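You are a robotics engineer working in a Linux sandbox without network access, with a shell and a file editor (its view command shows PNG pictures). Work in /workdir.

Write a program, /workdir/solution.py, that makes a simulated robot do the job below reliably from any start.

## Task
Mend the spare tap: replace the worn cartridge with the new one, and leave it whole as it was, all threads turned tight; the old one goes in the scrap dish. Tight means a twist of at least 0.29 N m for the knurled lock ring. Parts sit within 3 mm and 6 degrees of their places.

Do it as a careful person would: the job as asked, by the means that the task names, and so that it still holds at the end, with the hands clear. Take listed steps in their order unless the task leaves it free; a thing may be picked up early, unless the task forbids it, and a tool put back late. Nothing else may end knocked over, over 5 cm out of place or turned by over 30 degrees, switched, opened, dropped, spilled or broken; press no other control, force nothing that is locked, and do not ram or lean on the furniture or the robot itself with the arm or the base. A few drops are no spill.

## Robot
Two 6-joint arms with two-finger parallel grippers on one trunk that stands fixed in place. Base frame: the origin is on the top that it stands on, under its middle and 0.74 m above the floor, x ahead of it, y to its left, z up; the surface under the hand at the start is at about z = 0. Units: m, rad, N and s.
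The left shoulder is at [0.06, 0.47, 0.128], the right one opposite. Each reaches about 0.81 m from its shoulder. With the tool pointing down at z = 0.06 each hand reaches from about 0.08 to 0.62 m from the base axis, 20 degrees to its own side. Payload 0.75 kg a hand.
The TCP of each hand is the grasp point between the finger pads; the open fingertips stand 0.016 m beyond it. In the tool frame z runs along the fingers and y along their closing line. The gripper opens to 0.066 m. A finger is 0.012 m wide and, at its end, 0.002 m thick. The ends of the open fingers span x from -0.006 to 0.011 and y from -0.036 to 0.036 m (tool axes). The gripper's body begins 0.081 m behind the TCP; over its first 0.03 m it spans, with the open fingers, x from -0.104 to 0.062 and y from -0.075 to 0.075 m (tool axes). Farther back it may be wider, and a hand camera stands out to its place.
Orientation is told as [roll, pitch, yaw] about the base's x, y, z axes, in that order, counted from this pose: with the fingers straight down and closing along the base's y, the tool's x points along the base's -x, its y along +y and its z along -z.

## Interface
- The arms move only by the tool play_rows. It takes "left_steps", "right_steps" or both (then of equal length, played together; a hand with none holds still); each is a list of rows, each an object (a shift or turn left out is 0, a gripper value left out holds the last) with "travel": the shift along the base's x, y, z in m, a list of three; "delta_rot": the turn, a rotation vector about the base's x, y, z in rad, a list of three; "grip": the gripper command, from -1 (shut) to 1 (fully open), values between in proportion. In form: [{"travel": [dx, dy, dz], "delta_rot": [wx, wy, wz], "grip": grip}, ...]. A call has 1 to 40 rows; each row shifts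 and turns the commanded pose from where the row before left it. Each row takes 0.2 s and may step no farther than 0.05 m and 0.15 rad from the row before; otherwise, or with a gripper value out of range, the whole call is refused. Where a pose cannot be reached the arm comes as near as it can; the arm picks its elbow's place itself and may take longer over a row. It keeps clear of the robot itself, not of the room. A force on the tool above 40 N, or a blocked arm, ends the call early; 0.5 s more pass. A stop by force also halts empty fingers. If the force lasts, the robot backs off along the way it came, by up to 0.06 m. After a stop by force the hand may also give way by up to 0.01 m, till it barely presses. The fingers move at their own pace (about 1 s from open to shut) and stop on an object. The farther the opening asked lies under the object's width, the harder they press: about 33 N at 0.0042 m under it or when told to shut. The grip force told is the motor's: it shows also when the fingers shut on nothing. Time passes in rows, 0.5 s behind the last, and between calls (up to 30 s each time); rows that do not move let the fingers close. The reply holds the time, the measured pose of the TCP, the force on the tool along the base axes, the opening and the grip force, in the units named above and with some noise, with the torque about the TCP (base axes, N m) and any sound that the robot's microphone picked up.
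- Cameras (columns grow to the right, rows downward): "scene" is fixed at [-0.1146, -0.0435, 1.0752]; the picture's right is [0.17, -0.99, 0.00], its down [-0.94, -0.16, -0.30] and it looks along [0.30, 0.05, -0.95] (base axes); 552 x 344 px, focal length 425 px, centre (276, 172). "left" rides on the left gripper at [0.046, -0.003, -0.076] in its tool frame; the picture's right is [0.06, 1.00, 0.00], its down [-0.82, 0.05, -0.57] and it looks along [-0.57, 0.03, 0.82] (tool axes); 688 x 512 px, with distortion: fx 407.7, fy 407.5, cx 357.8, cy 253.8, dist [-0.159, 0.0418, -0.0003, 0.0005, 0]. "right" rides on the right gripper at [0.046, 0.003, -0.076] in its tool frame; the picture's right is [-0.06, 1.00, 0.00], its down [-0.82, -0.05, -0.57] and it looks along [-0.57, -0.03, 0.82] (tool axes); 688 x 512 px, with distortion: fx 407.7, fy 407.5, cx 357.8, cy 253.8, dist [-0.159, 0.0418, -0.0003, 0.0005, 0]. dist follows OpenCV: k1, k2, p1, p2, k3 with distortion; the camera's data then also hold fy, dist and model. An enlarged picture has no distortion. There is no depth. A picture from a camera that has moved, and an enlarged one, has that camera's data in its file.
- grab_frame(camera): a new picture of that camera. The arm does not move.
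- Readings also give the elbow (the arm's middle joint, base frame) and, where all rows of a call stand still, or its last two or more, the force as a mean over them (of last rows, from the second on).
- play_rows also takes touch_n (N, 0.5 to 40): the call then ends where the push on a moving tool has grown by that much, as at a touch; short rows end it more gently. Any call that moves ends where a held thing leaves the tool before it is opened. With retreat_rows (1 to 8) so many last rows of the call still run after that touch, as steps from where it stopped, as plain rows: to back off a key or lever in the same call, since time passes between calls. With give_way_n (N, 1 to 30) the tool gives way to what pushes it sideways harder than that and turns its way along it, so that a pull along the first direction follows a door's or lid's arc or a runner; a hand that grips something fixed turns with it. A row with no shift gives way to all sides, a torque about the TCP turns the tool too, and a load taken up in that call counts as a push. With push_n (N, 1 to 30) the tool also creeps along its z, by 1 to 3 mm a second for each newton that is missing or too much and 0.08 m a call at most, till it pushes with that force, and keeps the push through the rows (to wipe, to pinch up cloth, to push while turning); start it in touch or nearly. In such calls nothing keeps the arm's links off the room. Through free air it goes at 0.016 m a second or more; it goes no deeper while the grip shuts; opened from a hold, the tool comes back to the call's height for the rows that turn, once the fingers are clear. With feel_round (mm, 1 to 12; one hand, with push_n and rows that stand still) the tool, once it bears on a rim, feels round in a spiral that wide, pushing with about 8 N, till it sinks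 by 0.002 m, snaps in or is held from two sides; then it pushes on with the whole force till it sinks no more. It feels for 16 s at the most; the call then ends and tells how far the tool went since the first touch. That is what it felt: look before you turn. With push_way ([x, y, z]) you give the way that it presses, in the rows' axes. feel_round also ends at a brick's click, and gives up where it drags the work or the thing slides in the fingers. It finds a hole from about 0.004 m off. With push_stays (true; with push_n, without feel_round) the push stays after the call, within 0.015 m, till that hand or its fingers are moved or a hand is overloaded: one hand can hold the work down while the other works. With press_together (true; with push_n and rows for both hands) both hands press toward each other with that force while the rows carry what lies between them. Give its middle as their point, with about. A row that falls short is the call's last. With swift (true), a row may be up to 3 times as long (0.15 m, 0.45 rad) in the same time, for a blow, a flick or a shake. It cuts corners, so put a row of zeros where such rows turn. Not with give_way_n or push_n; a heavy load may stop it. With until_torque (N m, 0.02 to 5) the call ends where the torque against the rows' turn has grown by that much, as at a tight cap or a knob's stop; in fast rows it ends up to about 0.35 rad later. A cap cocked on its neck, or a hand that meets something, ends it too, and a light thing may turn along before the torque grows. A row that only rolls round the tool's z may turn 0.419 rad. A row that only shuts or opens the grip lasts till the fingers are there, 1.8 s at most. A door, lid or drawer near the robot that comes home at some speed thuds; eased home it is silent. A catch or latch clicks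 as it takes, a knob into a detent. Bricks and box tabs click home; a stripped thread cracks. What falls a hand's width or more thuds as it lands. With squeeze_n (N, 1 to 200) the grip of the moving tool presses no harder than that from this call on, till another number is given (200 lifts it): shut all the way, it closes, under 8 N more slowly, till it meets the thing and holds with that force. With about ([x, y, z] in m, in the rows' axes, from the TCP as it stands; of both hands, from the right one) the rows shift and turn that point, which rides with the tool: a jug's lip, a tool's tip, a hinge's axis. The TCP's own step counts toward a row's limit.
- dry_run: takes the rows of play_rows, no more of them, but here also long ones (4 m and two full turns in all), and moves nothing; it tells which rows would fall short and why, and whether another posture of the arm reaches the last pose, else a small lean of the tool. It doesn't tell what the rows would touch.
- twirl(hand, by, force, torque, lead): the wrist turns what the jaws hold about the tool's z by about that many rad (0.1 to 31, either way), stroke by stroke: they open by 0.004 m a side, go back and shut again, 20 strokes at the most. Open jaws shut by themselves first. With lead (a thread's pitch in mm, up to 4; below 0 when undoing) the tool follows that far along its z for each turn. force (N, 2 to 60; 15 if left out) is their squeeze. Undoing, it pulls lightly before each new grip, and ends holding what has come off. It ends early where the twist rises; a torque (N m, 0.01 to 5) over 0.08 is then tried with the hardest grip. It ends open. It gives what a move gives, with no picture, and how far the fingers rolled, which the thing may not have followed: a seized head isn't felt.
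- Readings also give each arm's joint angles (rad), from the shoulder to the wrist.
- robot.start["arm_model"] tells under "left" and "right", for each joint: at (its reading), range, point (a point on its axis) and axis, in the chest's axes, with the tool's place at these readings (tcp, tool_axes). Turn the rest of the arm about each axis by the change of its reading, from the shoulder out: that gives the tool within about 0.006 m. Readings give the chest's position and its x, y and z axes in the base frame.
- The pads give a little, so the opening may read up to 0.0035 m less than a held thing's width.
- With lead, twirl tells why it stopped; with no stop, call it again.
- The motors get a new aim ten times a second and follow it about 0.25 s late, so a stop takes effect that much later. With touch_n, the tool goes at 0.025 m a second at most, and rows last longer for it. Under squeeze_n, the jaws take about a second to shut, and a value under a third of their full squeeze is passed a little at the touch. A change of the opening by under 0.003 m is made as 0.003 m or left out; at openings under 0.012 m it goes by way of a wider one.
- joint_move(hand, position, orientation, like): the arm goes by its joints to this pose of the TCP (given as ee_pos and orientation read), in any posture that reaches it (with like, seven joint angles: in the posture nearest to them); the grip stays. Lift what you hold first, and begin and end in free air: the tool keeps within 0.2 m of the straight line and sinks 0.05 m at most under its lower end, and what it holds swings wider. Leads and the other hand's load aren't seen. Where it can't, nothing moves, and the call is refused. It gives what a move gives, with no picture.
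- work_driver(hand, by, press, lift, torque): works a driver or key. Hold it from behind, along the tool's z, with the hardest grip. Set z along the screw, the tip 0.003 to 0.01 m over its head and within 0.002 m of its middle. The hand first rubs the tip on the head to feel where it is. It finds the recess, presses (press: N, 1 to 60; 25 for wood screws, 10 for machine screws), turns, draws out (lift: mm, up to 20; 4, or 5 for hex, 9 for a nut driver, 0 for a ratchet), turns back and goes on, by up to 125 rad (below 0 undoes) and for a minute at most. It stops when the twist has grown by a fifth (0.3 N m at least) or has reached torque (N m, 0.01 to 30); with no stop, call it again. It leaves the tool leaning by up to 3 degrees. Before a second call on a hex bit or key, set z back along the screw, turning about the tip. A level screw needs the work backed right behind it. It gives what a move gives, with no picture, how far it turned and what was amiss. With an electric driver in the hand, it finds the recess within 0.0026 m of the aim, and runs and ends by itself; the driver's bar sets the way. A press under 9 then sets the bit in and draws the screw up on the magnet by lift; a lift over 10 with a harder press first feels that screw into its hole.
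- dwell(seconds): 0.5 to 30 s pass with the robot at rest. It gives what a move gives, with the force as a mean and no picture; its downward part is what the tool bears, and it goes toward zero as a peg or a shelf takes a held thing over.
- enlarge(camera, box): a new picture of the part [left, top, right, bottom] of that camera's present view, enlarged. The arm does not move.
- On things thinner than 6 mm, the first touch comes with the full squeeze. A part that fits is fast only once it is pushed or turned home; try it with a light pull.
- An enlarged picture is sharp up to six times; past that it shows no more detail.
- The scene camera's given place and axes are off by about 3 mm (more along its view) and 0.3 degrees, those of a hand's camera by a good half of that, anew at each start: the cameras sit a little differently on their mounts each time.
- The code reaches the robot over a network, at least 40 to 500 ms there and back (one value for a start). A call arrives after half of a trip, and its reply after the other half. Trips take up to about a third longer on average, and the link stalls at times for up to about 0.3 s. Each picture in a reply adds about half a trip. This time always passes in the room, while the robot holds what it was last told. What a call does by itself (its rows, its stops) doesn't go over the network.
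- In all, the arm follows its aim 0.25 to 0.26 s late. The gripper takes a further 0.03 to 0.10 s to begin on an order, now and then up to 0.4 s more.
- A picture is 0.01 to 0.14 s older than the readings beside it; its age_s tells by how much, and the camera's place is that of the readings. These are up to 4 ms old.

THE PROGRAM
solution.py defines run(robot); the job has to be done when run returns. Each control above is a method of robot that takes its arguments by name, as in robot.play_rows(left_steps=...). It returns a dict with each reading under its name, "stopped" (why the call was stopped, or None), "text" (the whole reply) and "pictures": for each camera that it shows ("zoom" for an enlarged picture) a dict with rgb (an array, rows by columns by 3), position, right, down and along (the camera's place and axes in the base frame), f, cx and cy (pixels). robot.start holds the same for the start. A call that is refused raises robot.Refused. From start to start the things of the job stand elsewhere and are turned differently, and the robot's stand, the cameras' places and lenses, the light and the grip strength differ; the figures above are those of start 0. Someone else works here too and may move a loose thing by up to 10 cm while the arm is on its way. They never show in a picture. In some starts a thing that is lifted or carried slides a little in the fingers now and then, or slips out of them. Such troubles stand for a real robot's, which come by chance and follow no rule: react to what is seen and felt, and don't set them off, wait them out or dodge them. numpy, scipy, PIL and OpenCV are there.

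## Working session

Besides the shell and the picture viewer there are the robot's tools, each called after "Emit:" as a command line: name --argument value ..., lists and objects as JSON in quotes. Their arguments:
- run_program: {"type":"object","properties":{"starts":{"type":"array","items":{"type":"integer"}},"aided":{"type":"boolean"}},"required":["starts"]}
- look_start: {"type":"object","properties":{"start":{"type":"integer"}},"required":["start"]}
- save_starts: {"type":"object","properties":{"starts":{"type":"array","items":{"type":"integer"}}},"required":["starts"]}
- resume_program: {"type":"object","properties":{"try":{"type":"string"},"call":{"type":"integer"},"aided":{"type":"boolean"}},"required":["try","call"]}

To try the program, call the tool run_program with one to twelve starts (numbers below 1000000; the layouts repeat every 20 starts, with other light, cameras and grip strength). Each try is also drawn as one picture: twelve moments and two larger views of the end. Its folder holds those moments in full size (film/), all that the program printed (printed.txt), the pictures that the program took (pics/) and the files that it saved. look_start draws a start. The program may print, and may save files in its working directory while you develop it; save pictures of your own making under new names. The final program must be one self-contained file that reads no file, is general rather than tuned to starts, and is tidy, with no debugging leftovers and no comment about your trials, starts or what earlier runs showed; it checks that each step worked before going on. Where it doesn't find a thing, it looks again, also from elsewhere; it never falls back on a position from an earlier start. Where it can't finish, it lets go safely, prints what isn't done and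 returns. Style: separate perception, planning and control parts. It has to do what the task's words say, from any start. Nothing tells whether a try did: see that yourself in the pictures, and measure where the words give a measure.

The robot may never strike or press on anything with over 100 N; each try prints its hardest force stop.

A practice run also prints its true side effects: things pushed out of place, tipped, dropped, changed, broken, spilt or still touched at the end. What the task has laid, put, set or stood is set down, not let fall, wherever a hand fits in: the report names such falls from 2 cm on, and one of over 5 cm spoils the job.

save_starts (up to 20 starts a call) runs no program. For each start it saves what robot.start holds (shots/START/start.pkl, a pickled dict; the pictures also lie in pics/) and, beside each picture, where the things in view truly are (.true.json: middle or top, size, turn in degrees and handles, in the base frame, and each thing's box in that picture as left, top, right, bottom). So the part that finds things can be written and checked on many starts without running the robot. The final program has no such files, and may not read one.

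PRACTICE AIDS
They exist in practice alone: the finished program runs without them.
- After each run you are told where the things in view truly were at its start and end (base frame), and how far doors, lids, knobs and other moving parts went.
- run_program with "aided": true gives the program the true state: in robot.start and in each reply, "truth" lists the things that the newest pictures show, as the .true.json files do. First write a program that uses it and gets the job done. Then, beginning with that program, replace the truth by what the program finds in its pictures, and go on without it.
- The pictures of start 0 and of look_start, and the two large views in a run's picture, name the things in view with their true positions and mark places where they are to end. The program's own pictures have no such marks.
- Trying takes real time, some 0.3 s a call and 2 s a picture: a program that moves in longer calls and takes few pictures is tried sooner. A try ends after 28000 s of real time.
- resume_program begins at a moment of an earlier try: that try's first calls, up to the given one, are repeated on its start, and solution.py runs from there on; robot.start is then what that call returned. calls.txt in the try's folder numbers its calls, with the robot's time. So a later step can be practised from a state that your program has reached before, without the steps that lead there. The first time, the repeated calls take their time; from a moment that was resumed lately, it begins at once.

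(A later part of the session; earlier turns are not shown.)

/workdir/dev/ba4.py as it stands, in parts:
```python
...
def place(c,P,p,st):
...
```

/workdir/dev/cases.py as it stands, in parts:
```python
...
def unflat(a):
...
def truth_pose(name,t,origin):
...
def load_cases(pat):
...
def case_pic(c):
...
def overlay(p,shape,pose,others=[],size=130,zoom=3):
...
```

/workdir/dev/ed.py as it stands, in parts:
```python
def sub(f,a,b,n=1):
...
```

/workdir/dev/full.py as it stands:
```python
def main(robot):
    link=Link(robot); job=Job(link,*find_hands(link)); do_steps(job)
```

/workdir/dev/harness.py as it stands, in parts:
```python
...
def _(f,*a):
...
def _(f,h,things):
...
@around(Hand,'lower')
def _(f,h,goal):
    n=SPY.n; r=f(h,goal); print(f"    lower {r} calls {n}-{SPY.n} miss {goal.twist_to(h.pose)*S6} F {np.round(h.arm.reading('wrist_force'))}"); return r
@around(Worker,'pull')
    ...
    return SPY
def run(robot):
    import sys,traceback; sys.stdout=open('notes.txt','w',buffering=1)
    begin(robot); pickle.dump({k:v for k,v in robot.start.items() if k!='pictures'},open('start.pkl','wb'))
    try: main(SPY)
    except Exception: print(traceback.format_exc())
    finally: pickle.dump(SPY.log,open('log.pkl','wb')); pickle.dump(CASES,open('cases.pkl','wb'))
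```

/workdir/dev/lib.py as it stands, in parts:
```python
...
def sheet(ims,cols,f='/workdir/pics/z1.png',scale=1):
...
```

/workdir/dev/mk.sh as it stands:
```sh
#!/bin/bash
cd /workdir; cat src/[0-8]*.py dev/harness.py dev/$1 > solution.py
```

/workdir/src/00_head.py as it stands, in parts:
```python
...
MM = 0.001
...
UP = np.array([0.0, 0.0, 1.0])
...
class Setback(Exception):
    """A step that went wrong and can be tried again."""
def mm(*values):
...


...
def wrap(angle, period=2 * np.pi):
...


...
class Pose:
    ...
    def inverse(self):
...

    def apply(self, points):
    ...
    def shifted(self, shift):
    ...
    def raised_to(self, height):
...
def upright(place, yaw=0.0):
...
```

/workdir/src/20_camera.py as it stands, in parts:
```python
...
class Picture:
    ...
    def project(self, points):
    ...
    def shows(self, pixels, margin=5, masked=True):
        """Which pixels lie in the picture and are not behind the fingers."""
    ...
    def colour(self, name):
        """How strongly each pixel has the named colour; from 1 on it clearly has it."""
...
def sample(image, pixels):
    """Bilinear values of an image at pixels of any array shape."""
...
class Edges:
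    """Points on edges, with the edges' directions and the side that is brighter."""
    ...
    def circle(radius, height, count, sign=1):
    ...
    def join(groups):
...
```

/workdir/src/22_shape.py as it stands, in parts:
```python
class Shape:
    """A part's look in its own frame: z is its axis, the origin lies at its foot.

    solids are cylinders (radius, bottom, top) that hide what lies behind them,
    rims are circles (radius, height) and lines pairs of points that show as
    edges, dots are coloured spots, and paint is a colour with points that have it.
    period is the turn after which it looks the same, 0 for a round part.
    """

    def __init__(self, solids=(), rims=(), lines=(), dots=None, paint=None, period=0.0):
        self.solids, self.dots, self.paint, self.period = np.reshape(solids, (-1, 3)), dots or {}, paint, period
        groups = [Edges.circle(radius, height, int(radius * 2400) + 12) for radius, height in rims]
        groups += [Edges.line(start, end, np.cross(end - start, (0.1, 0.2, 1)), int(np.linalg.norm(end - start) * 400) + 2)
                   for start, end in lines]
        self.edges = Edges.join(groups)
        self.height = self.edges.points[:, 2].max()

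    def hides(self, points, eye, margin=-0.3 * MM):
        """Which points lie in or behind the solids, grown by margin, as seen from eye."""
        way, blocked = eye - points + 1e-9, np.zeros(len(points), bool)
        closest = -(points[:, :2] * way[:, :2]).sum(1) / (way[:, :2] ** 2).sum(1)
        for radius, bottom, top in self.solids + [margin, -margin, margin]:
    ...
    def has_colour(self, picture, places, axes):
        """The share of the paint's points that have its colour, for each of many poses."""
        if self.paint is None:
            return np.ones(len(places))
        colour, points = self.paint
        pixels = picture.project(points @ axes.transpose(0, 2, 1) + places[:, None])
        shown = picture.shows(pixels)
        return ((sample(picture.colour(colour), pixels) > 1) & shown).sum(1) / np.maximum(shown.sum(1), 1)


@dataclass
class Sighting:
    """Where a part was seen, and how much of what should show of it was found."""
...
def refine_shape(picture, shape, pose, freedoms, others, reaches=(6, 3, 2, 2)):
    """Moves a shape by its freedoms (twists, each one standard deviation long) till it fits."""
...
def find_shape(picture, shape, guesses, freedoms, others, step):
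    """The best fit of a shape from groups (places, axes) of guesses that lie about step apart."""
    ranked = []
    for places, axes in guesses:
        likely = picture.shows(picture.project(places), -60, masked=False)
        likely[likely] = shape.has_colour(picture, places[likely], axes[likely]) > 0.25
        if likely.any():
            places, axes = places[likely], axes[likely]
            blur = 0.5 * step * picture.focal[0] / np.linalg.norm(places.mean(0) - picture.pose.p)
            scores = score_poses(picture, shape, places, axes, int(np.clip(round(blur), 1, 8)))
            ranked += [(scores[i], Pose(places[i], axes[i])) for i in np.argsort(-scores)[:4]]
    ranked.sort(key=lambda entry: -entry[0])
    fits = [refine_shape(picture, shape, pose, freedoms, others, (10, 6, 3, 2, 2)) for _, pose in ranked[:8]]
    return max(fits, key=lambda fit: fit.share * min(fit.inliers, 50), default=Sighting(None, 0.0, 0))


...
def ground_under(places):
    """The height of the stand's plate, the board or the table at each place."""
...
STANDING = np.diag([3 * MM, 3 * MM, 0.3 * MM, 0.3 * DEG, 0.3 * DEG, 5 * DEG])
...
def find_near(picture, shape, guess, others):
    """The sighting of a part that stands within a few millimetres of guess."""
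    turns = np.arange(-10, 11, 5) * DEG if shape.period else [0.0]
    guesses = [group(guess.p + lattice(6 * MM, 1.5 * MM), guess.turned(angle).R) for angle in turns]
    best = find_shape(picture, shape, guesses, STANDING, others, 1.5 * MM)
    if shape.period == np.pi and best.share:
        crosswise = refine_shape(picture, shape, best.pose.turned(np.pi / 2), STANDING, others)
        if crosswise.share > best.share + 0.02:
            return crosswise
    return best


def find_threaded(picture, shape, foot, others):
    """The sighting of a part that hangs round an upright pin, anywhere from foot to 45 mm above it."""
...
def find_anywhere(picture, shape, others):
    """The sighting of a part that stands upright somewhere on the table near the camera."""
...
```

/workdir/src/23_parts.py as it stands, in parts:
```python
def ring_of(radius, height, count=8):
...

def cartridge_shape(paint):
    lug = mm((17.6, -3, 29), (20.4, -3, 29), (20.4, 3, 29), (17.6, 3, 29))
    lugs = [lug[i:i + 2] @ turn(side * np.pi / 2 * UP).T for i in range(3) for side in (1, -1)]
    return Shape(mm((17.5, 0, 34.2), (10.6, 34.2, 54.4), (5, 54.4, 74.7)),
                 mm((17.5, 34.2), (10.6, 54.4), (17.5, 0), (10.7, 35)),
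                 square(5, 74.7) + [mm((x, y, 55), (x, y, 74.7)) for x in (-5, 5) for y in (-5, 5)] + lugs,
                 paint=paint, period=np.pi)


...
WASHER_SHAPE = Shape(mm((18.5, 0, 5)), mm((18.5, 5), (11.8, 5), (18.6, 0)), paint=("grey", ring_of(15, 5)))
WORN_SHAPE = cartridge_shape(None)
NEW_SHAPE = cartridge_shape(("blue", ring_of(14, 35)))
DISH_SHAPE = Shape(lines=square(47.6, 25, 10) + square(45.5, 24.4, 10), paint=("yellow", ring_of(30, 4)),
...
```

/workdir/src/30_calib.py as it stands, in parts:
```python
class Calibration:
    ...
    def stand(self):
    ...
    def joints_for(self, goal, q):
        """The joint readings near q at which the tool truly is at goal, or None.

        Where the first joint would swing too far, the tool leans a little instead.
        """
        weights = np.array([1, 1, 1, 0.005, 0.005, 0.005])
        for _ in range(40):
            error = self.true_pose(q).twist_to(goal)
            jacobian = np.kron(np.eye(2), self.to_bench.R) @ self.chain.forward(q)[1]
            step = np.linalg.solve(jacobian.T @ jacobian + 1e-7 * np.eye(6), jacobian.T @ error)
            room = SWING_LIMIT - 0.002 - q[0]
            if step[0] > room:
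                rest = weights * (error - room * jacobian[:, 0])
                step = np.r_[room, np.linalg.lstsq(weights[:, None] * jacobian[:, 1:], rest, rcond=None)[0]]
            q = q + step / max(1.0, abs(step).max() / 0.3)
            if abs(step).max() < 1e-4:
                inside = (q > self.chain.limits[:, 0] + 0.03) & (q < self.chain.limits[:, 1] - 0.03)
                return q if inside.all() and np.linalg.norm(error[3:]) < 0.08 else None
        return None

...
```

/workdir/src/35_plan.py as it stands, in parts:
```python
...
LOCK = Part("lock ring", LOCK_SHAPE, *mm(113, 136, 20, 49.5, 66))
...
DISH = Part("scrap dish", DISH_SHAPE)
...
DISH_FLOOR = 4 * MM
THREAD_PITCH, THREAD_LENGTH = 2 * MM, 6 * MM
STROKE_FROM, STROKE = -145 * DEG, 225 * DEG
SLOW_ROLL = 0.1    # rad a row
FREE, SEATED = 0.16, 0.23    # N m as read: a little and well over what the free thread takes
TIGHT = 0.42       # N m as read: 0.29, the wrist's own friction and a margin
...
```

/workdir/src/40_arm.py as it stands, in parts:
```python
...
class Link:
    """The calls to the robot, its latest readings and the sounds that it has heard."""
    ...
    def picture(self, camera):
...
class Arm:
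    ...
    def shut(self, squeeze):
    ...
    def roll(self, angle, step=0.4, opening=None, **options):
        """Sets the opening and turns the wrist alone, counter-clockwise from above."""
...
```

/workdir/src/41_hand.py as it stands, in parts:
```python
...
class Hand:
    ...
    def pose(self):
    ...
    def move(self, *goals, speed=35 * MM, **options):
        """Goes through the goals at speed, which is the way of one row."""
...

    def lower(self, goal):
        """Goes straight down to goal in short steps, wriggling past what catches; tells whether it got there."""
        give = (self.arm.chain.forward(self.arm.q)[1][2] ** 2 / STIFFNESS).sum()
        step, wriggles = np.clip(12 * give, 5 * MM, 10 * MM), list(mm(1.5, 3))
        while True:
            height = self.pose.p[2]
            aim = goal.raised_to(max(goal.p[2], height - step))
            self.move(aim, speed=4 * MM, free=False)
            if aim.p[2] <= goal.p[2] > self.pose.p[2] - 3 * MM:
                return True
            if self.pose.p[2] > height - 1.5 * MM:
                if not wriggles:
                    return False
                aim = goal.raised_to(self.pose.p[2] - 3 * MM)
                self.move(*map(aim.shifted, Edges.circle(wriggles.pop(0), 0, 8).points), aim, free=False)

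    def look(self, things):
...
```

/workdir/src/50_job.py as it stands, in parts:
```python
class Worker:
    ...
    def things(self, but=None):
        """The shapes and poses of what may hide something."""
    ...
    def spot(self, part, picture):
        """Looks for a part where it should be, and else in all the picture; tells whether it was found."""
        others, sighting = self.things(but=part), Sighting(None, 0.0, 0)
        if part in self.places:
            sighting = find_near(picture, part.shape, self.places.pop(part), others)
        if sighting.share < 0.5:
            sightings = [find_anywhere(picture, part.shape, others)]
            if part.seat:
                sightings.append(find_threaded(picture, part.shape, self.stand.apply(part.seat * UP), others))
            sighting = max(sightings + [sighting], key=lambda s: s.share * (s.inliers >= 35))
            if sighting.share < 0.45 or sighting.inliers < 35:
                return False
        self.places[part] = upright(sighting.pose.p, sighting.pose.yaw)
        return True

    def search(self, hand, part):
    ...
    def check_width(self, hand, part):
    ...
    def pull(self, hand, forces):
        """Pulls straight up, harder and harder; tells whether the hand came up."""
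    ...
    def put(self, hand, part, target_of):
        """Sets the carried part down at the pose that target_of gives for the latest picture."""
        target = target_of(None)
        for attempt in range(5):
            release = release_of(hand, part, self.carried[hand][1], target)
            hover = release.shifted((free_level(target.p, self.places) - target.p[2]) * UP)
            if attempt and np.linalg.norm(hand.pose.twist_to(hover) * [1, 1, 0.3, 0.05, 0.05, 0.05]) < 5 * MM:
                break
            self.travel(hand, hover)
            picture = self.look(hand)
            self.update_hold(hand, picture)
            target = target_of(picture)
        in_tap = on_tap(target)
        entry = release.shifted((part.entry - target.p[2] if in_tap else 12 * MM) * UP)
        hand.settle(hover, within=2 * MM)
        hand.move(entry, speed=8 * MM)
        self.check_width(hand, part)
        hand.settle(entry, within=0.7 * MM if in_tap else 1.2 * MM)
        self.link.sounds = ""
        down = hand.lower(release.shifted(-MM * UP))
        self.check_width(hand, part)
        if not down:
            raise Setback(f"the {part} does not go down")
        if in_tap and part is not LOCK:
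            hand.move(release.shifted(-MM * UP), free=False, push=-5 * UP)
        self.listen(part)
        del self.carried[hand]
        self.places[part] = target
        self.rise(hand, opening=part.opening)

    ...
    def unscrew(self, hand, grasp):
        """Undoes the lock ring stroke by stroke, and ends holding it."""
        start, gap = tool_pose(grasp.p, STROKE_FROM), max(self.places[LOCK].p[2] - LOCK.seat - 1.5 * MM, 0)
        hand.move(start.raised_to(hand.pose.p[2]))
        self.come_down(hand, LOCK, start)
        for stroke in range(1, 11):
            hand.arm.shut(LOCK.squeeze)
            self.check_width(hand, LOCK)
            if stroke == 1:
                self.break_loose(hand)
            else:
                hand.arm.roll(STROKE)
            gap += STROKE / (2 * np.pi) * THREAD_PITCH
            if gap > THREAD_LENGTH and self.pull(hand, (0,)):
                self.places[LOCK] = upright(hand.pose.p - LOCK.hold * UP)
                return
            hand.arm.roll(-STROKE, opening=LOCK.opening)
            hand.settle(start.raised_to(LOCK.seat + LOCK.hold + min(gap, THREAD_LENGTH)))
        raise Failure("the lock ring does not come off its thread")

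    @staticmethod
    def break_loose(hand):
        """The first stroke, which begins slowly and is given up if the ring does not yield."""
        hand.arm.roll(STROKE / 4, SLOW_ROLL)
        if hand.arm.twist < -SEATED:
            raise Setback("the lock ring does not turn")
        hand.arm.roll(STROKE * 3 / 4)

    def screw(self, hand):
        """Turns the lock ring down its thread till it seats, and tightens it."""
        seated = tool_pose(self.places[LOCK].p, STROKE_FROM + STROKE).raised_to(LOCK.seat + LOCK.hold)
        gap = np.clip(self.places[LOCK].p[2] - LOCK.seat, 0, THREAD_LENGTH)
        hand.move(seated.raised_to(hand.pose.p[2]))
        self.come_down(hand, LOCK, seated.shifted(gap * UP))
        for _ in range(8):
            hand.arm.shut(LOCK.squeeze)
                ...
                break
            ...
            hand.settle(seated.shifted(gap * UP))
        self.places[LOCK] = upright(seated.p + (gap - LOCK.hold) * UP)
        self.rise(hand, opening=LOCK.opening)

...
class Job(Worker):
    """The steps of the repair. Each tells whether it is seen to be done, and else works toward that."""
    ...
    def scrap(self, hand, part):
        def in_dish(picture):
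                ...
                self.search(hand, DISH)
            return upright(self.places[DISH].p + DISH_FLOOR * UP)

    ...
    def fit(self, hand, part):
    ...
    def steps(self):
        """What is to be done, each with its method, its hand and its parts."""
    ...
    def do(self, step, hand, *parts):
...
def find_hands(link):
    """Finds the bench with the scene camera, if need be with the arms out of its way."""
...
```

View /workdir/pics/z1.png

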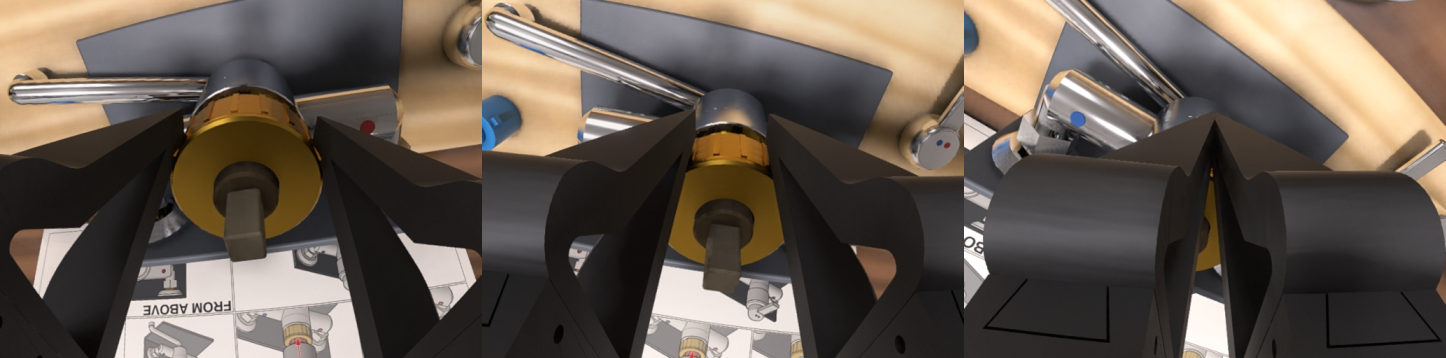

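```bash
cd /workdir; cat dev/ed.py; cat > /tmp/p1.py <<'EOF'
exec(open('/workdir/dev/ed.py').read())
sub('50_job.py','''        for stroke in range(1, 11):
            hand.arm.shut(LOCK.squeeze)
            self.check_width(hand, LOCK)
            if stroke == 1:
                self.break_loose(hand)
            else:
                hand.arm.roll(STROKE)
            gap += STROKE / (2 * np.pi) * THREAD_PITCH
            if gap > THREAD_LENGTH and self.pull(hand, (0,)):
                self.places[LOCK] = upright(hand.pose.p - LOCK.hold * UP)
                return
''','''        for _ in range(10):
            hand.arm.shut(LOCK.squeeze)
            self.check_width(hand, LOCK)
            turned = self.run_up(hand)
            self.check_width(hand, LOCK)
            gap += STROKE / (2 * np.pi) * THREAD_PITCH
            if (gap > THREAD_LENGTH or not turned) and self.pull(hand, (0, 5, 10)):
                self.places[LOCK] = upright(hand.pose.p - LOCK.hold * UP)
                return
            if not turned:
                raise Setback("the lock ring does not turn")
''')
sub('50_job.py','''    def break_loose(hand):
        """The first stroke, which begins slowly and is given up if the ring does not yield."""
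        hand.arm.roll(STROKE / 4, SLOW_ROLL)
        if hand.arm.twist < -SEATED:
            raise Setback("the lock ring does not turn")
        hand.arm.roll(STROKE * 3 / 4)
''','''    def run_up(hand):
        """One stroke up the thread, which begins slowly; tells whether the ring yielded."""
        hand.arm.roll(STROKE / 5, SLOW_ROLL)
        if hand.arm.stopped or hand.arm.twist < -SEATED:
            return False
        hand.arm.roll(STROKE * 4 / 5, until_torque=TIGHT)
        return not hand.arm.stopped
''')
sub('30_calib.py','np.linalg.norm(error[3:]) < 0.08','np.linalg.norm(error[3:]) < 0.2')
sub('41_hand.py','''    def lower(self, goal):
        """Goes straight down to goal in short steps, wriggling past what catches; tells whether it got there."""''','''    def lower(self, goal, wriggles):
        """Goes straight down to goal in short steps, wriggling past what catches; gives the way that is left."""''')
sub('41_hand.py','''        step, wriggles = np.clip(12 * give, 5 * MM, 10 * MM), list(mm(1.5, 3))''','''        step, wriggles = np.clip(12 * give, 5 * MM, 10 * MM), list(wriggles)''')
sub('41_hand.py','''            if aim.p[2] <= goal.p[2] > self.pose.p[2] - 3 * MM:
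                return True
            if self.pose.p[2] > height - 1.5 * MM:
                if not wriggles:
                    return False
                aim = goal.raised_to(self.pose.p[2] - 3 * MM)
                self.move(*map(aim.shifted, Edges.circle(wriggles.pop(0), 0, 8).points), aim, free=False)
''','''            left, stalled = self.pose.p[2] - goal.p[2], self.pose.p[2] > height - 1.5 * MM
            if (aim.p[2] <= goal.p[2] and left < 3 * MM) or (stalled and not wriggles):
                return left
            if stalled:
                aim, size = goal.raised_to(self.pose.p[2] - 3 * MM), wriggles.pop(0)
                round_it = [aim.shifted(shift).turned(shift[0] / (30 * MM)) for shift in Edges.circle(size, 0, 8).points]
                self.move(*round_it, aim, free=False)
''')
sub('50_job.py','''        down = hand.lower(release.shifted(-MM * UP))
        self.check_width(hand, part)
        if not down:
''','''        guided = target.p[2] > ground_under(target.p) + DISH_FLOOR + 2 * MM
        left = hand.lower(release.shifted(-MM * UP), mm(1.5, 3) if guided else ())
        self.check_width(hand, part)
        if left > (7 if guided else 15) * MM:
''')
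sub('50_job.py','''            return upright(self.places[DISH].p + DISH_FLOOR * UP)''','''            place = self.places[DISH].p
            return upright(np.r_[place[:2], ground_under(place) + DISH_FLOOR])''')
EOF
python3 /tmp/p1.py; python3 - <<'EOF'
exec(open('/workdir/dev/cases.py').read())
ims=[]
for c in load_cases('03[12]'):
    if c['part']=='new cartridge' and c['kind'] in('find_near',) and c['truth'] and c['found'] and c['run'] in('032_start9','032_start11','032_start8'):
        t=truth_pose(c['part'],c['truth'],c['origin']); f=unflat(c['found']); print(c['run'],c['n'],c['share'],np.degrees(t.yaw),np.degrees(f.yaw),t.p*1000)
        ims.append(overlay(case_pic(c),NEW_SHAPE,t,size=100,zoom=2))
sheet(ims,4)
EOF
```

```text
def sub(f,a,b,n=1):
    f='/workdir/'+f; s=open(f).read(); assert s.count(a)>=1,(f,a); assert n!=1 or s.count(a)==1,('many',f,a); open(f,'w').write(s.replace(a,b))
032_start11 138 0.8406593406593407 29.999999999999996 119.5132423040739 [  45.  -185.     9.5]
032_start11 184 0.5130890052356021 91.0 90.30467526715861 [ 0.  -1.  95.5]
032_start11 186 0.5414364640883977 91.0 91.65893193991714 [ 0.  -1.  95.5]
032_start11 195 0.7808988764044944 91.0 91.04324989606268 [ 0.  -1.  95.5]
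032_start11 205 0.7444444444444445 91.0 91.2824023786337 [ 0.  -1.  95.5]
032_start11 223 0.7955801104972375 180.0 -0.17147421520934766 [ 0.  -1.  90.5]
032_start8 122 0.8370786516853933 29.999999999999996 29.825738399770025 [  45.  -185.     9.5]
032_start8 141 0.8111111111111111 -0.0 0.028202077708073967 [ 1.   0.  90.5]
032_start9 147 0.7955801104972375 29.999999999999996 119.18447433539153 [  45.  -185.     9.5]
032_start9 181 0.46703296703296704 91.0 4.165017756354059 [ 0.  -1.  95.5]
032_start9 202 0.4835164835164835 91.0 4.687513390950592 [ 0.  -1.  95.5]
032_start9 204 0.7078651685393258 91.0 91.05452665087441 [ 0.  -1.  95.5]
032_start9 223 0.672316384180791 -179.0 1.2766452242127257 [ 0.  -1.  90.5]Traceback (most recent call last):
  File "/tmp/p1.py", line 2, in <module>
    sub('50_job.py','''        for stroke in range(1, 11):
    ~~~^^^^^^^^^^^^^^^^^^^^^^^^^^^^^^^^^^^^^^^^^^^^^^^^^^^
                hand.arm.shut(LOCK.squeeze)
                ^^^^^^^^^^^^^^^^^^^^^^^^^^^
    ...<19 lines>...
                    raise Setback("the lock ring does not turn")
                    ^^^^^^^^^^^^^^^^^^^^^^^^^^^^^^^^^^^^^^^^^^^^
    ''')
    ^^^^
  File "<string>", line 2, in sub
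FileNotFoundError: [Errno 2] No such file or directory: '/workdir/50_job.py'
```

View /workdir/pics/z1.png

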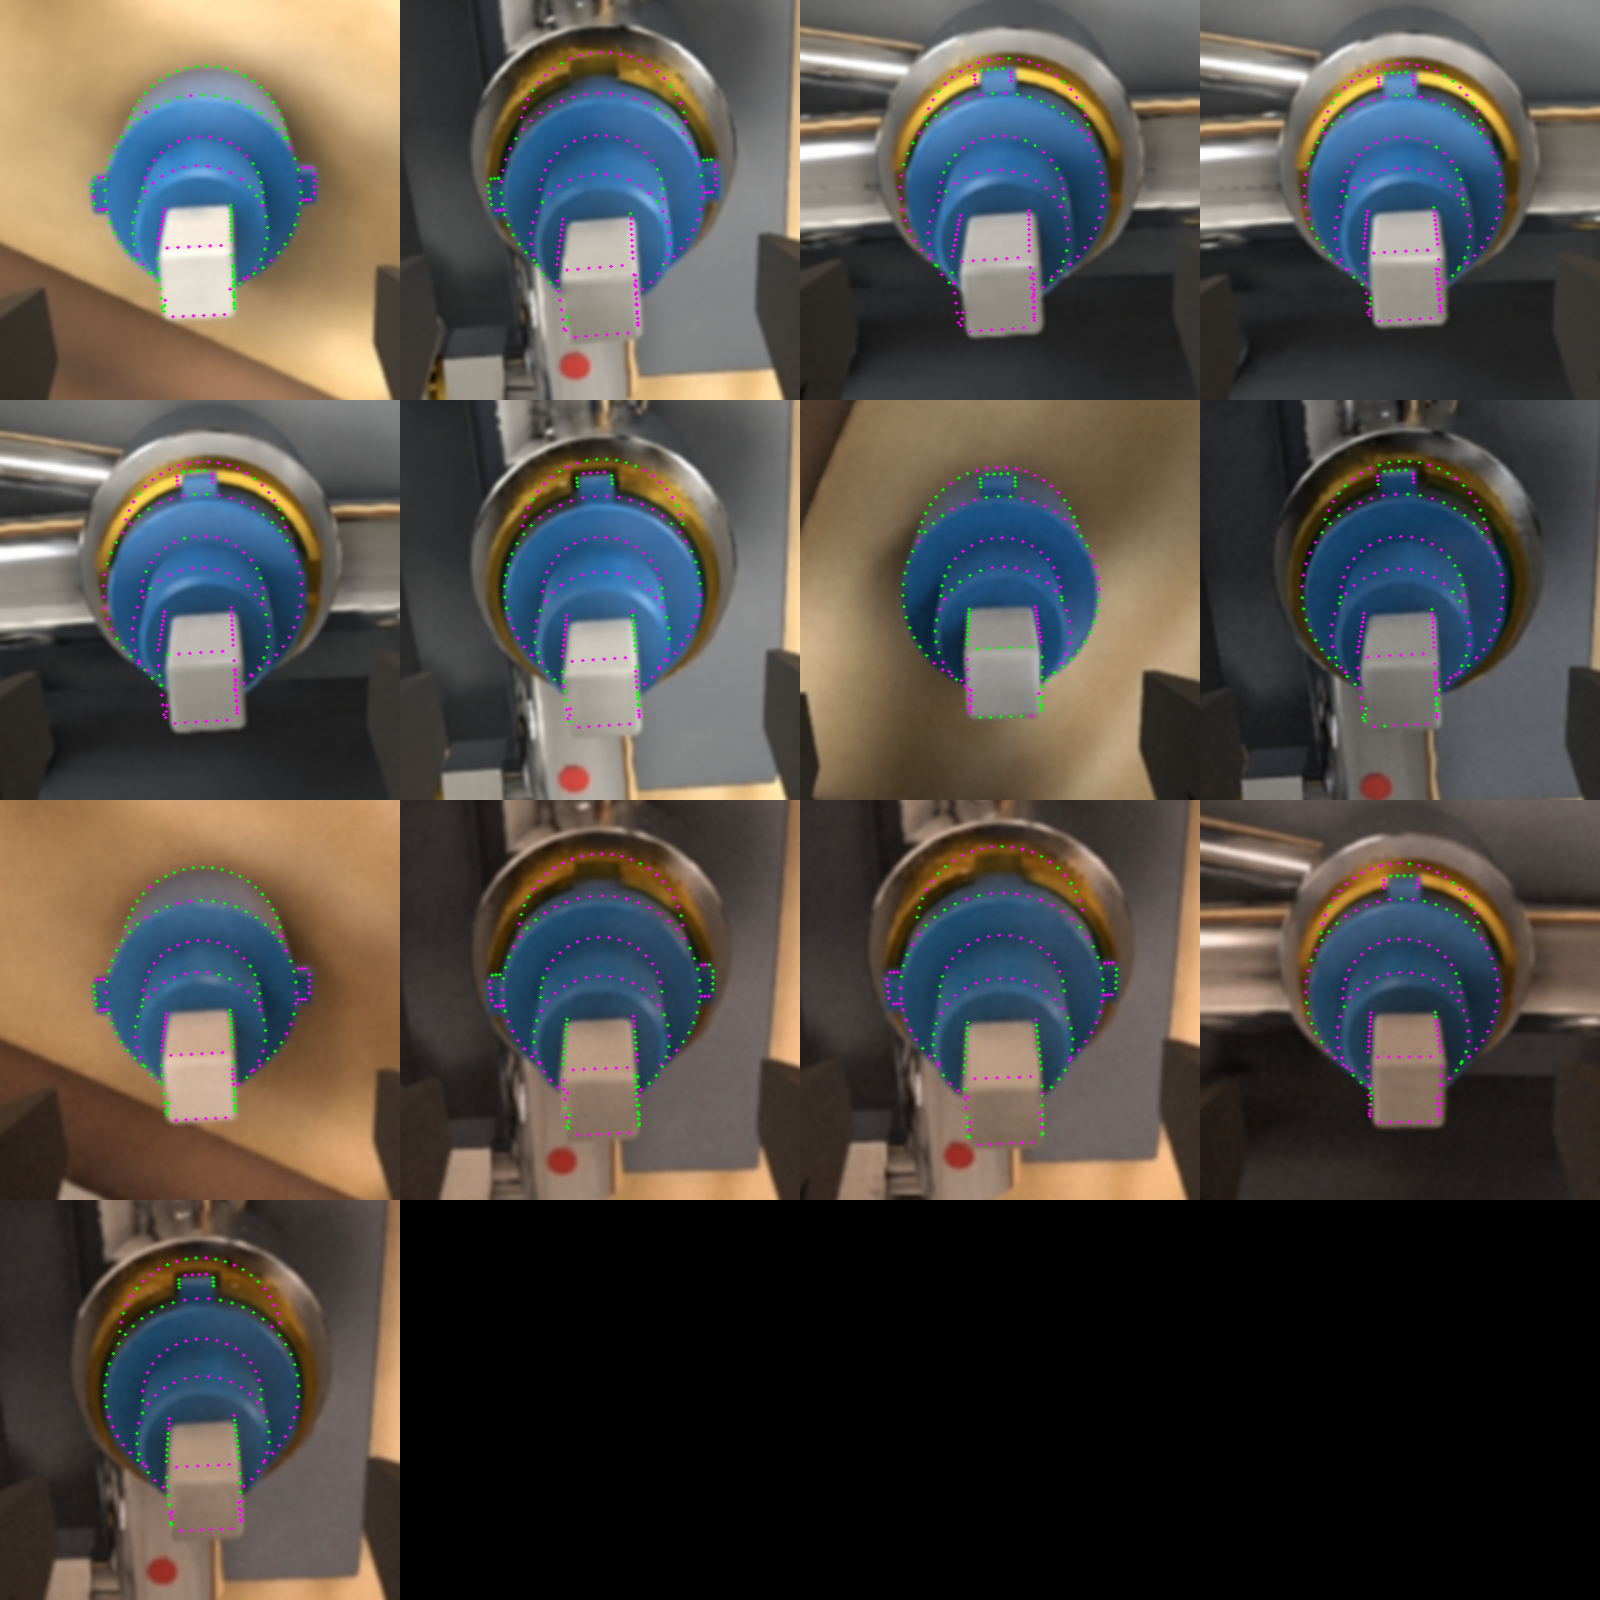

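```bash
cd /workdir; sed -i "s#f='/workdir/'+f;#f='/workdir/'+('src/' if f[0].isdigit() else '')+f;#" dev/ed.py; python3 /tmp/p1.py; cat > /tmp/p2.py <<'EOF'
exec(open('/workdir/dev/ed.py').read())
sub('22_shape.py','''    edges, dots are coloured spots, and paint is a colour with points that have it.
    period is the turn after which it looks the same, 0 for a round part.
    """

    def __init__(self, solids=(), rims=(), lines=(), dots=None, paint=None, period=0.0):
        self.solids, self.dots, self.paint, self.period = np.reshape(solids, (-1, 3)), dots or {}, paint, period
''','''    edges, dots are coloured spots, and paint is a colour with points that have it.
    lugs are more such points that tell the part from itself turned crosswise.
    period is the turn after which it looks the same, 0 for a round part.
    """

    def __init__(self, solids=(), rims=(), lines=(), dots=None, paint=None, lugs=None, period=0.0):
        self.solids, self.dots, self.paint = np.reshape(solids, (-1, 3)), dots or {}, paint
        self.lugs, self.period = lugs, period
''')
sub('22_shape.py','''@dataclass
class Sighting:''','''    def lugs_shown(self, picture, pose):
        """How many more of the lugs' points in sight have the paint's colour than not."""
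        pixels = picture.project(pose.apply(self.lugs))
        in_sight = picture.shows(pixels) & ~self.hides(self.lugs, pose.inverse().apply(picture.pose.p), 0.0)
        return np.sign(sample(picture.colour(self.paint[0]), pixels) - 1) @ in_sight


@dataclass
class Sighting:''')
sub('22_shape.py','''np.maximum(shown.sum(1), 1)


    def lugs''','''np.maximum(shown.sum(1), 1)

    def lugs''')
sub('22_shape.py','''    return max(fits, key=lambda fit: fit.share * min(fit.inliers, 50), default=Sighting(None, 0.0, 0))
''','''    best = max(fits, key=lambda fit: fit.share * min(fit.inliers, 50), default=Sighting(None, 0.0, 0))
    if shape.lugs is not None and best.share:
        crosswise = best.pose @ upright((0, 0, 0), np.pi / 2)
        if shape.lugs_shown(picture, crosswise) > shape.lugs_shown(picture, best.pose):
            return refine_shape(picture, shape, crosswise, freedoms, others)
    return best
''')
sub('22_shape.py','''    best = find_shape(picture, shape, guesses, STANDING, others, 1.5 * MM)
    if shape.period == np.pi and best.share:
        crosswise = refine_shape(picture, shape, best.pose.turned(np.pi / 2), STANDING, others)
        if crosswise.share > best.share + 0.02:
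            return crosswise
    return best
''','''    return find_shape(picture, shape, guesses, STANDING, others, 1.5 * MM)
''')
sub('23_parts.py','''def cartridge_shape(paint):''','''def cartridge_shape(**colours):''')
sub('23_parts.py','''                 paint=paint, period=np.pi)''','''                 period=np.pi, **colours)''')
sub('23_parts.py','''cartridge_shape(None)''','''cartridge_shape()''')
sub('23_parts.py','''cartridge_shape(("blue", ring_of(14, 35)))''','''cartridge_shape(paint=("blue", ring_of(14, 35)),
                            lugs=mm(*itertools.product((-2, 0, 2), (-19.7, -19, 19, 19.7), [28.5])))''')
EOF
python3 /tmp/p2.py; python3 - <<'EOF'
exec(open('/workdir/dev/cases.py').read())
for c in load_cases('0[23]'):
    if c['part']=='new cartridge' and c['kind']!='find_held' and c['truth'] and c['found'] and c['share']>0.45 and c.get('mount'):
        t=truth_pose(c['part'],c['truth'],c['origin']); f=unflat(c['found']); p=case_pic(c)
        if abs(wrap(f.yaw-t.yaw,np.pi))>0.8: f=f.turned(np.pi/2)
        print(c['run'],c['n'],c['kind'][5:],'%.2f'%c['share'],NEW_SHAPE.lugs_shown(p,f),NEW_SHAPE.lugs_shown(p,f.turned(np.pi/2)),end=' | ')
EOF
```

```text
022_start14 125 anywhere 0.92 6.0 -2.0 | 022_start14 143 near 0.89 6.0 -12.0 | 022_start14 163 near 0.74 6.0 -12.0 | 029_start0 119 anywhere 0.87 6.0 2.0 | 029_start0 141 near 0.86 6.0 -12.0 | 029_start0 161 near 0.78 6.0 -12.0 | 029_start3 108 anywhere 0.94 6.0 2.0 | 029_start3 129 near 0.90 6.0 -12.0 | 029_start3 148 near 0.79 6.0 -12.0 | 031_start2 111 anywhere 0.88 6.0 -4.0 | 031_start2 131 near 0.84 6.0 -12.0 | 031_start2 145 near 0.67 6.0 -12.0 | 031_start4 108 anywhere 0.87 6.0 -2.0 | 031_start4 130 near 0.88 6.0 -12.0 | 031_start4 162 near 0.74 6.0 -12.0 | 031_start5 102 anywhere 0.83 6.0 -6.0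 | 031_start5 129 near 0.91 6.0 -12.0 | 031_start5 164 near 0.79 6.0 -12.0 | 031_start6 103 anywhere 0.92 6.0 -4.0 | 031_start6 123 near 0.90 6.0 -12.0 | 031_start6 139 near 0.78 6.0 -12.0 | 031_start7 115 anywhere 0.86 6.0 -2.0 | 031_start7 135 near 0.88 6.0 -12.0 | 031_start7 153 near 0.69 6.0 -12.0 | 032_start1 102 anywhere 0.88 6.0 -6.0 | 032_start1 120 near 0.87 6.0 -12.0 | 032_start1 136 near 0.67 6.0 -12.0 | 032_start10 101 anywhere 0.90 6.0 -6.0 | 032_start10 122 near 0.88 6.0 -12.0 | 032_start10 138 near 0.68 6.0 -12.0 | 032_start11 117 anywhere 0.88 6.0 2.0 | 032_start11 138 near 0.84 12.0 0.0 | 032_start11 184 near 0.51 12.0 4.0 | 032_start11 186 near 0.54 6.0 -10.0 | 032_start11 193 threaded 0.72 12.0 -6.0 | 032_start11 195 near 0.78 6.0 -12.0 | 032_start11 203 threaded 0.79 12.0 -6.0 | 032_start11 205 near 0.74 6.0 -12.0 | 032_start11 223 near 0.80 6.0 -12.0 | 032_start12 113 anywhere 0.91 6.0 2.0 | 032_start12 134 near 0.88 6.0 -12.0 | 032_start12 151 near 0.72 6.0 -12.0 | 032_start15 106 anywhere 0.91 6.0 2.0 | 032_start15 126 near 0.87 6.0 -12.0 | 032_start15 144 near 0.72 6.0 -12.0 | 032_start17 106 anywhere 0.90 6.0 -6.0 | 032_start18 124 anywhere 0.87 6.0 -2.0 | 032_start18 145 near 0.81 6.0 -12.0 | 032_start18 163 near 0.69 6.0 -12.0 | 032_start19 124 anywhere 0.89 6.0 -2.0 | 032_start19 147 near 0.82 6.0 -12.0 | 032_start19 164 near 0.78 6.0 -12.0 | 032_start8 102 anywhere 0.89 6.0 0.0 | 032_start8 122 near 0.84 6.0 -12.0 | 032_start8 141 near 0.81 6.0 -12.0 | 032_start9 127 anywhere 0.86 6.0 -6.0 | 032_start9 147 near 0.80 12.0 -6.0 | 032_start9 181 near 0.47 8.0 -6.0 | 032_start9 181 threaded 0.68 6.0 -6.0 | 032_start9 202 near 0.48 10.0 -6.0 | 032_start9 202 threaded 0.67 8.0 -6.0 | 032_start9 204 near 0.71 6.0 -12.0 | 032_start9 223 near 0.67 6.0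 -12.0 | 
```

```bash
cd /workdir; python3 - <<'EOF'
exec(open('/workdir/dev/cases.py').read())
import collections
D=collections.defaultdict(list)
for pat in ('029','031','032'):
  for c in load_cases(pat):
    if not c['found'] : continue
    t=truth_pose(c['part'],c['truth'],c['origin']); f=unflat(c['found'])
    ok=t is not None and np.linalg.norm(t.p-f.p)<0.004
    if c['part']=='scrap dish': ok=t is not None and np.linalg.norm((t.p-f.p)[:2])<0.005
    D[c['part'],c['kind'][5:],'tap' if f.p[2]>0.06 and c['kind']=='find_near' else '',ok].append(c['share'])
for k in sorted(D): print(k,len(D[k]),np.round(np.sort(D[k])[:5],2),'med %.2f max %.2f'%(np.median(D[k]),max(D[k])))
EOF
```

```text
('cover dome', 'anywhere', '', np.True_) 3 [0.85 0.89 0.91] med 0.89 max 0.91
('cover dome', 'held', '', np.True_) 37 [0.81 0.84 0.84 0.84 0.86] med 0.90 max 0.94
('cover dome', 'near', '', np.False_) 3 [0.09 0.1  0.11] med 0.10 max 0.11
('cover dome', 'near', '', np.True_) 37 [0.8  0.82 0.82 0.83 0.83] med 0.86 max 0.91
('cover dome', 'near', 'tap', np.True_) 53 [0.62 0.63 0.63 0.65 0.66] med 0.89 max 0.95
('handle', 'anywhere', '', np.False_) 18 [0.13 0.27 0.27 0.36 0.36] med 0.42 max 0.57
('handle', 'held', '', np.False_) 1 [0.74] med 0.74 max 0.74
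('handle', 'held', '', np.True_) 37 [0.54 0.57 0.59 0.6  0.61] med 0.68 max 0.79
('handle', 'near', '', np.False_) 4 [0.13 0.15 0.15 0.21] med 0.15 max 0.21
('handle', 'near', '', np.True_) 37 [0.68 0.68 0.7  0.7  0.7 ] med 0.77 max 0.83
('handle', 'near', 'tap', np.True_) 51 [0.62 0.63 0.63 0.63 0.63] med 0.69 max 0.81
('handle', 'threaded', '', np.False_) 12 [0.   0.   0.   0.   0.27] med 0.37 max 0.44
('heat limit ring', 'anywhere', '', np.False_) 3 [0.   0.   0.67] med 0.00 max 0.67
('heat limit ring', 'held', '', np.True_) 36 [0.73 0.74 0.75 0.75 0.76] med 0.80 max 0.85
('heat limit ring', 'near', '', np.False_) 1 [0.] med 0.00 max 0.00
('heat limit ring', 'near', '', np.True_) 36 [0.67 0.7  0.7  0.7  0.71] med 0.76 max 0.85
('heat limit ring', 'near', 'tap', np.True_) 37 [0.43 0.61 0.61 0.62 0.63] med 0.69 max 0.78
('lock ring', 'anywhere', '', np.False_) 2 [0.33 0.41] med 0.37 max 0.41
('lock ring', 'held', '', np.True_) 33 [0.78 0.78 0.82 0.84 0.85] med 0.88 max 0.94
('lock ring', 'near', '', np.True_) 33 [0.82 0.86 0.87 0.87 0.88] med 0.90 max 0.98
('lock ring', 'near', 'tap', np.True_) 52 [0.81 0.82 0.83 0.83 0.84] med 0.87 max 0.92
('new cartridge', 'anywhere', '', np.False_) 4 [0.28 0.36 0.36 0.37] med 0.36 max 0.37
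('new cartridge', 'anywhere', '', np.True_) 17 [0.83 0.86 0.86 0.87 0.87] med 0.88 max 0.94
('new cartridge', 'held', '', np.False_) 2 [0.76 0.8 ] med 0.78 max 0.80
('new cartridge', 'held', '', np.True_) 24 [0.7  0.7  0.7  0.71 0.72] med 0.74 max 0.89
('new cartridge', 'near', '', np.True_) 16 [0.8  0.81 0.82 0.84 0.84] med 0.87 max 0.91
('new cartridge', 'near', 'tap', np.False_) 3 [0.47 0.48 0.51] med 0.48 max 0.51
('new cartridge', 'near', 'tap', np.True_) 20 [0.54 0.67 0.67 0.67 0.68] med 0.73 max 0.81
('new cartridge', 'threaded', '', np.True_) 4 [0.67 0.68 0.72 0.79] med 0.70 max 0.79
('scrap dish', 'anywhere', '', np.False_) 1 [0.45] med 0.45 max 0.45
('scrap dish', 'anywhere', '', np.True_) 17 [0.95 0.95 0.96 0.97 0.98] med 1.00 max 1.00
('scrap dish', 'near', '', np.True_) 24 [0.87 0.88 0.9  0.92 0.93] med 0.98 max 1.00
('thrust ring', 'held', '', np.True_) 33 [0.73 0.73 0.75 0.76 0.77] med 0.81 max 0.91
('thrust ring', 'near', '', np.True_) 33 [0.66 0.67 0.69 0.7  0.71] med 0.77 max 0.87
('thrust ring', 'near', 'tap', np.True_) 33 [0.61 0.62 0.64 0.66 0.67] med 0.71 max 0.83
('worn cartridge', 'held', '', np.True_) 24 [0.56 0.59 0.59 0.6  0.6 ] med 0.66 max 0.87
('worn cartridge', 'near', '', np.True_) 16 [0.73 0.76 0.77 0.77 0.82] med 0.85 max 0.89
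('worn cartridge', 'near', 'tap', np.True_) 18 [0.65 0.67 0.68 0.68 0.68] med 0.71 max 0.80
```

```bash
cd /workdir; cat > /tmp/p3.py <<'EOF'
exec(open('/workdir/dev/ed.py').read())
sub('50_job.py','''        others, sighting = self.things(but=part), Sighting(None, 0.0, 0)
        if part in self.places:
            sighting = find_near(picture, part.shape, self.places.pop(part), others)
        if sighting.share < 0.5:
            sightings = [find_anywhere(picture, part.shape, others)]
            if part.seat:
                sightings.append(find_threaded(picture, part.shape, self.stand.apply(part.seat * UP), others))
            sighting = max(sightings + [sighting], key=lambda s: s.share * (s.inliers >= 35))
            if sighting.share < 0.45 or sighting.inliers < 35:
                return False
''','''        others, sighting = self.things(but=part), Sighting(None, 0.0, 0)
        if part in self.places:
            sighting = find_near(picture, part.shape, self.places.pop(part), others)
        if sighting.share < 0.6:
            sightings = [find_anywhere(picture, part.shape, others)]
            if part.seat:
                sightings.append(find_threaded(picture, part.shape, self.stand.apply(part.seat * UP), others))
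            elsewhere = max(sightings, key=lambda s: s.share * (s.inliers >= 35))
            if elsewhere.inliers >= 35 and elsewhere.share >= max(0.58, sighting.share + 0.08):
                sighting = elsewhere
            elif sighting.share < 0.42:
                return False
''')
sub('50_job.py','''        self.places[LOCK] = upright(seated.p''','''        self.places[LOCK] = upright(seated.p''')
open('/workdir/src/90_run.py','w').write('''

def run(robot):
    link, job = Link(robot), None
    left_to_do = ["find the tap"]
    try:
        job = Job(link, *find_hands(link))
        left_to_do = [name for name, *_ in job.steps()]
        for _, *step in job.steps():
            job.do(*step)
            left_to_do.pop(0)
        print("The tap is mended and the worn cartridge is in the scrap dish.")
    except (Failure, robot.Refused) as reason:
        print(f"Stopped, because {reason}. Not done: {'; '.join(left_to_do)}.")
''')
sub('dev/harness.py','''def _(f,h,goal):
    n=SPY.n; r=f(h,goal); print(f"    lower {r} calls''','''def _(f,h,goal,*a):
    n=SPY.n; r=f(h,goal,*a); print(f"    lower {r<0.003} calls''')
EOF
python3 /tmp/p3.py; cat dev/sm.py; dev/mk.sh full.py
```

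```text
"""short summary of runs: only what is unusual"""
import sys,glob,re,os
for pat in sys.argv[1:]:
  for d in sorted(glob.glob('/workdir/runs/'+pat+'*')):
    print('#####',os.path.basename(d))
    step='';shown=True;tb=False
    for l in open(d+'/notes.txt'):
        l=l.rstrip(); odd=False
        if l.startswith('== DONE'): print(l); continue
        if l.startswith('=='): step=l; shown=False; continue
        if l.startswith('Traceback'): tb=True
        if tb:
            if not l.startswith(' '): print(l)
            elif 'File' in l: last=l; print(l.split(' in ')[-1],end='>')
            continue
        if l.startswith('   end'):
            if '-e' in sys.argv: print(l[6:].split(' [')[0].split()[-1],l[l.index('['):].rsplit('[',1)[0],end='| ')
            continue
        m=re.search(r'(near|held|anywhere|threaded) ([a-z ]+?) (\d\.\d\d) (\d+) ',l)
        if m:
            e=re.search(r'err \[(.*?)\]',l); e=[float(x) for x in e.group(1).split()] if e else [0]
            s=re.search(r'slide \[(.*?)\]',l); s=[float(x) for x in s.group(1).split()] if s else [0]
            odd=float(m.group(3))<0.55 or max(map(abs,e))>2.5 or 'truetilt' in l or max(map(abs,s))>3.5
        m=re.search(r'look \d+ . at \[.*?\] (NOFIT )?(\d+) (\d\.\d\d) inn \[(.*?)\]',l)
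        if m: odd=odd or bool(m.group(1)) or 'NOMOUNT' in l or float(m.group(3))<0.65
        if re.search(r'MOVED|SHORT|Trying|DROP|lower False|pull False x[2-9]|Not |  ! (?!.*torque grew)|  ~ \d+ (?!pop|snap)',l): odd=True
        if odd:
            if not shown: print(step); shown=True
            print(l[:190])
    print()
```

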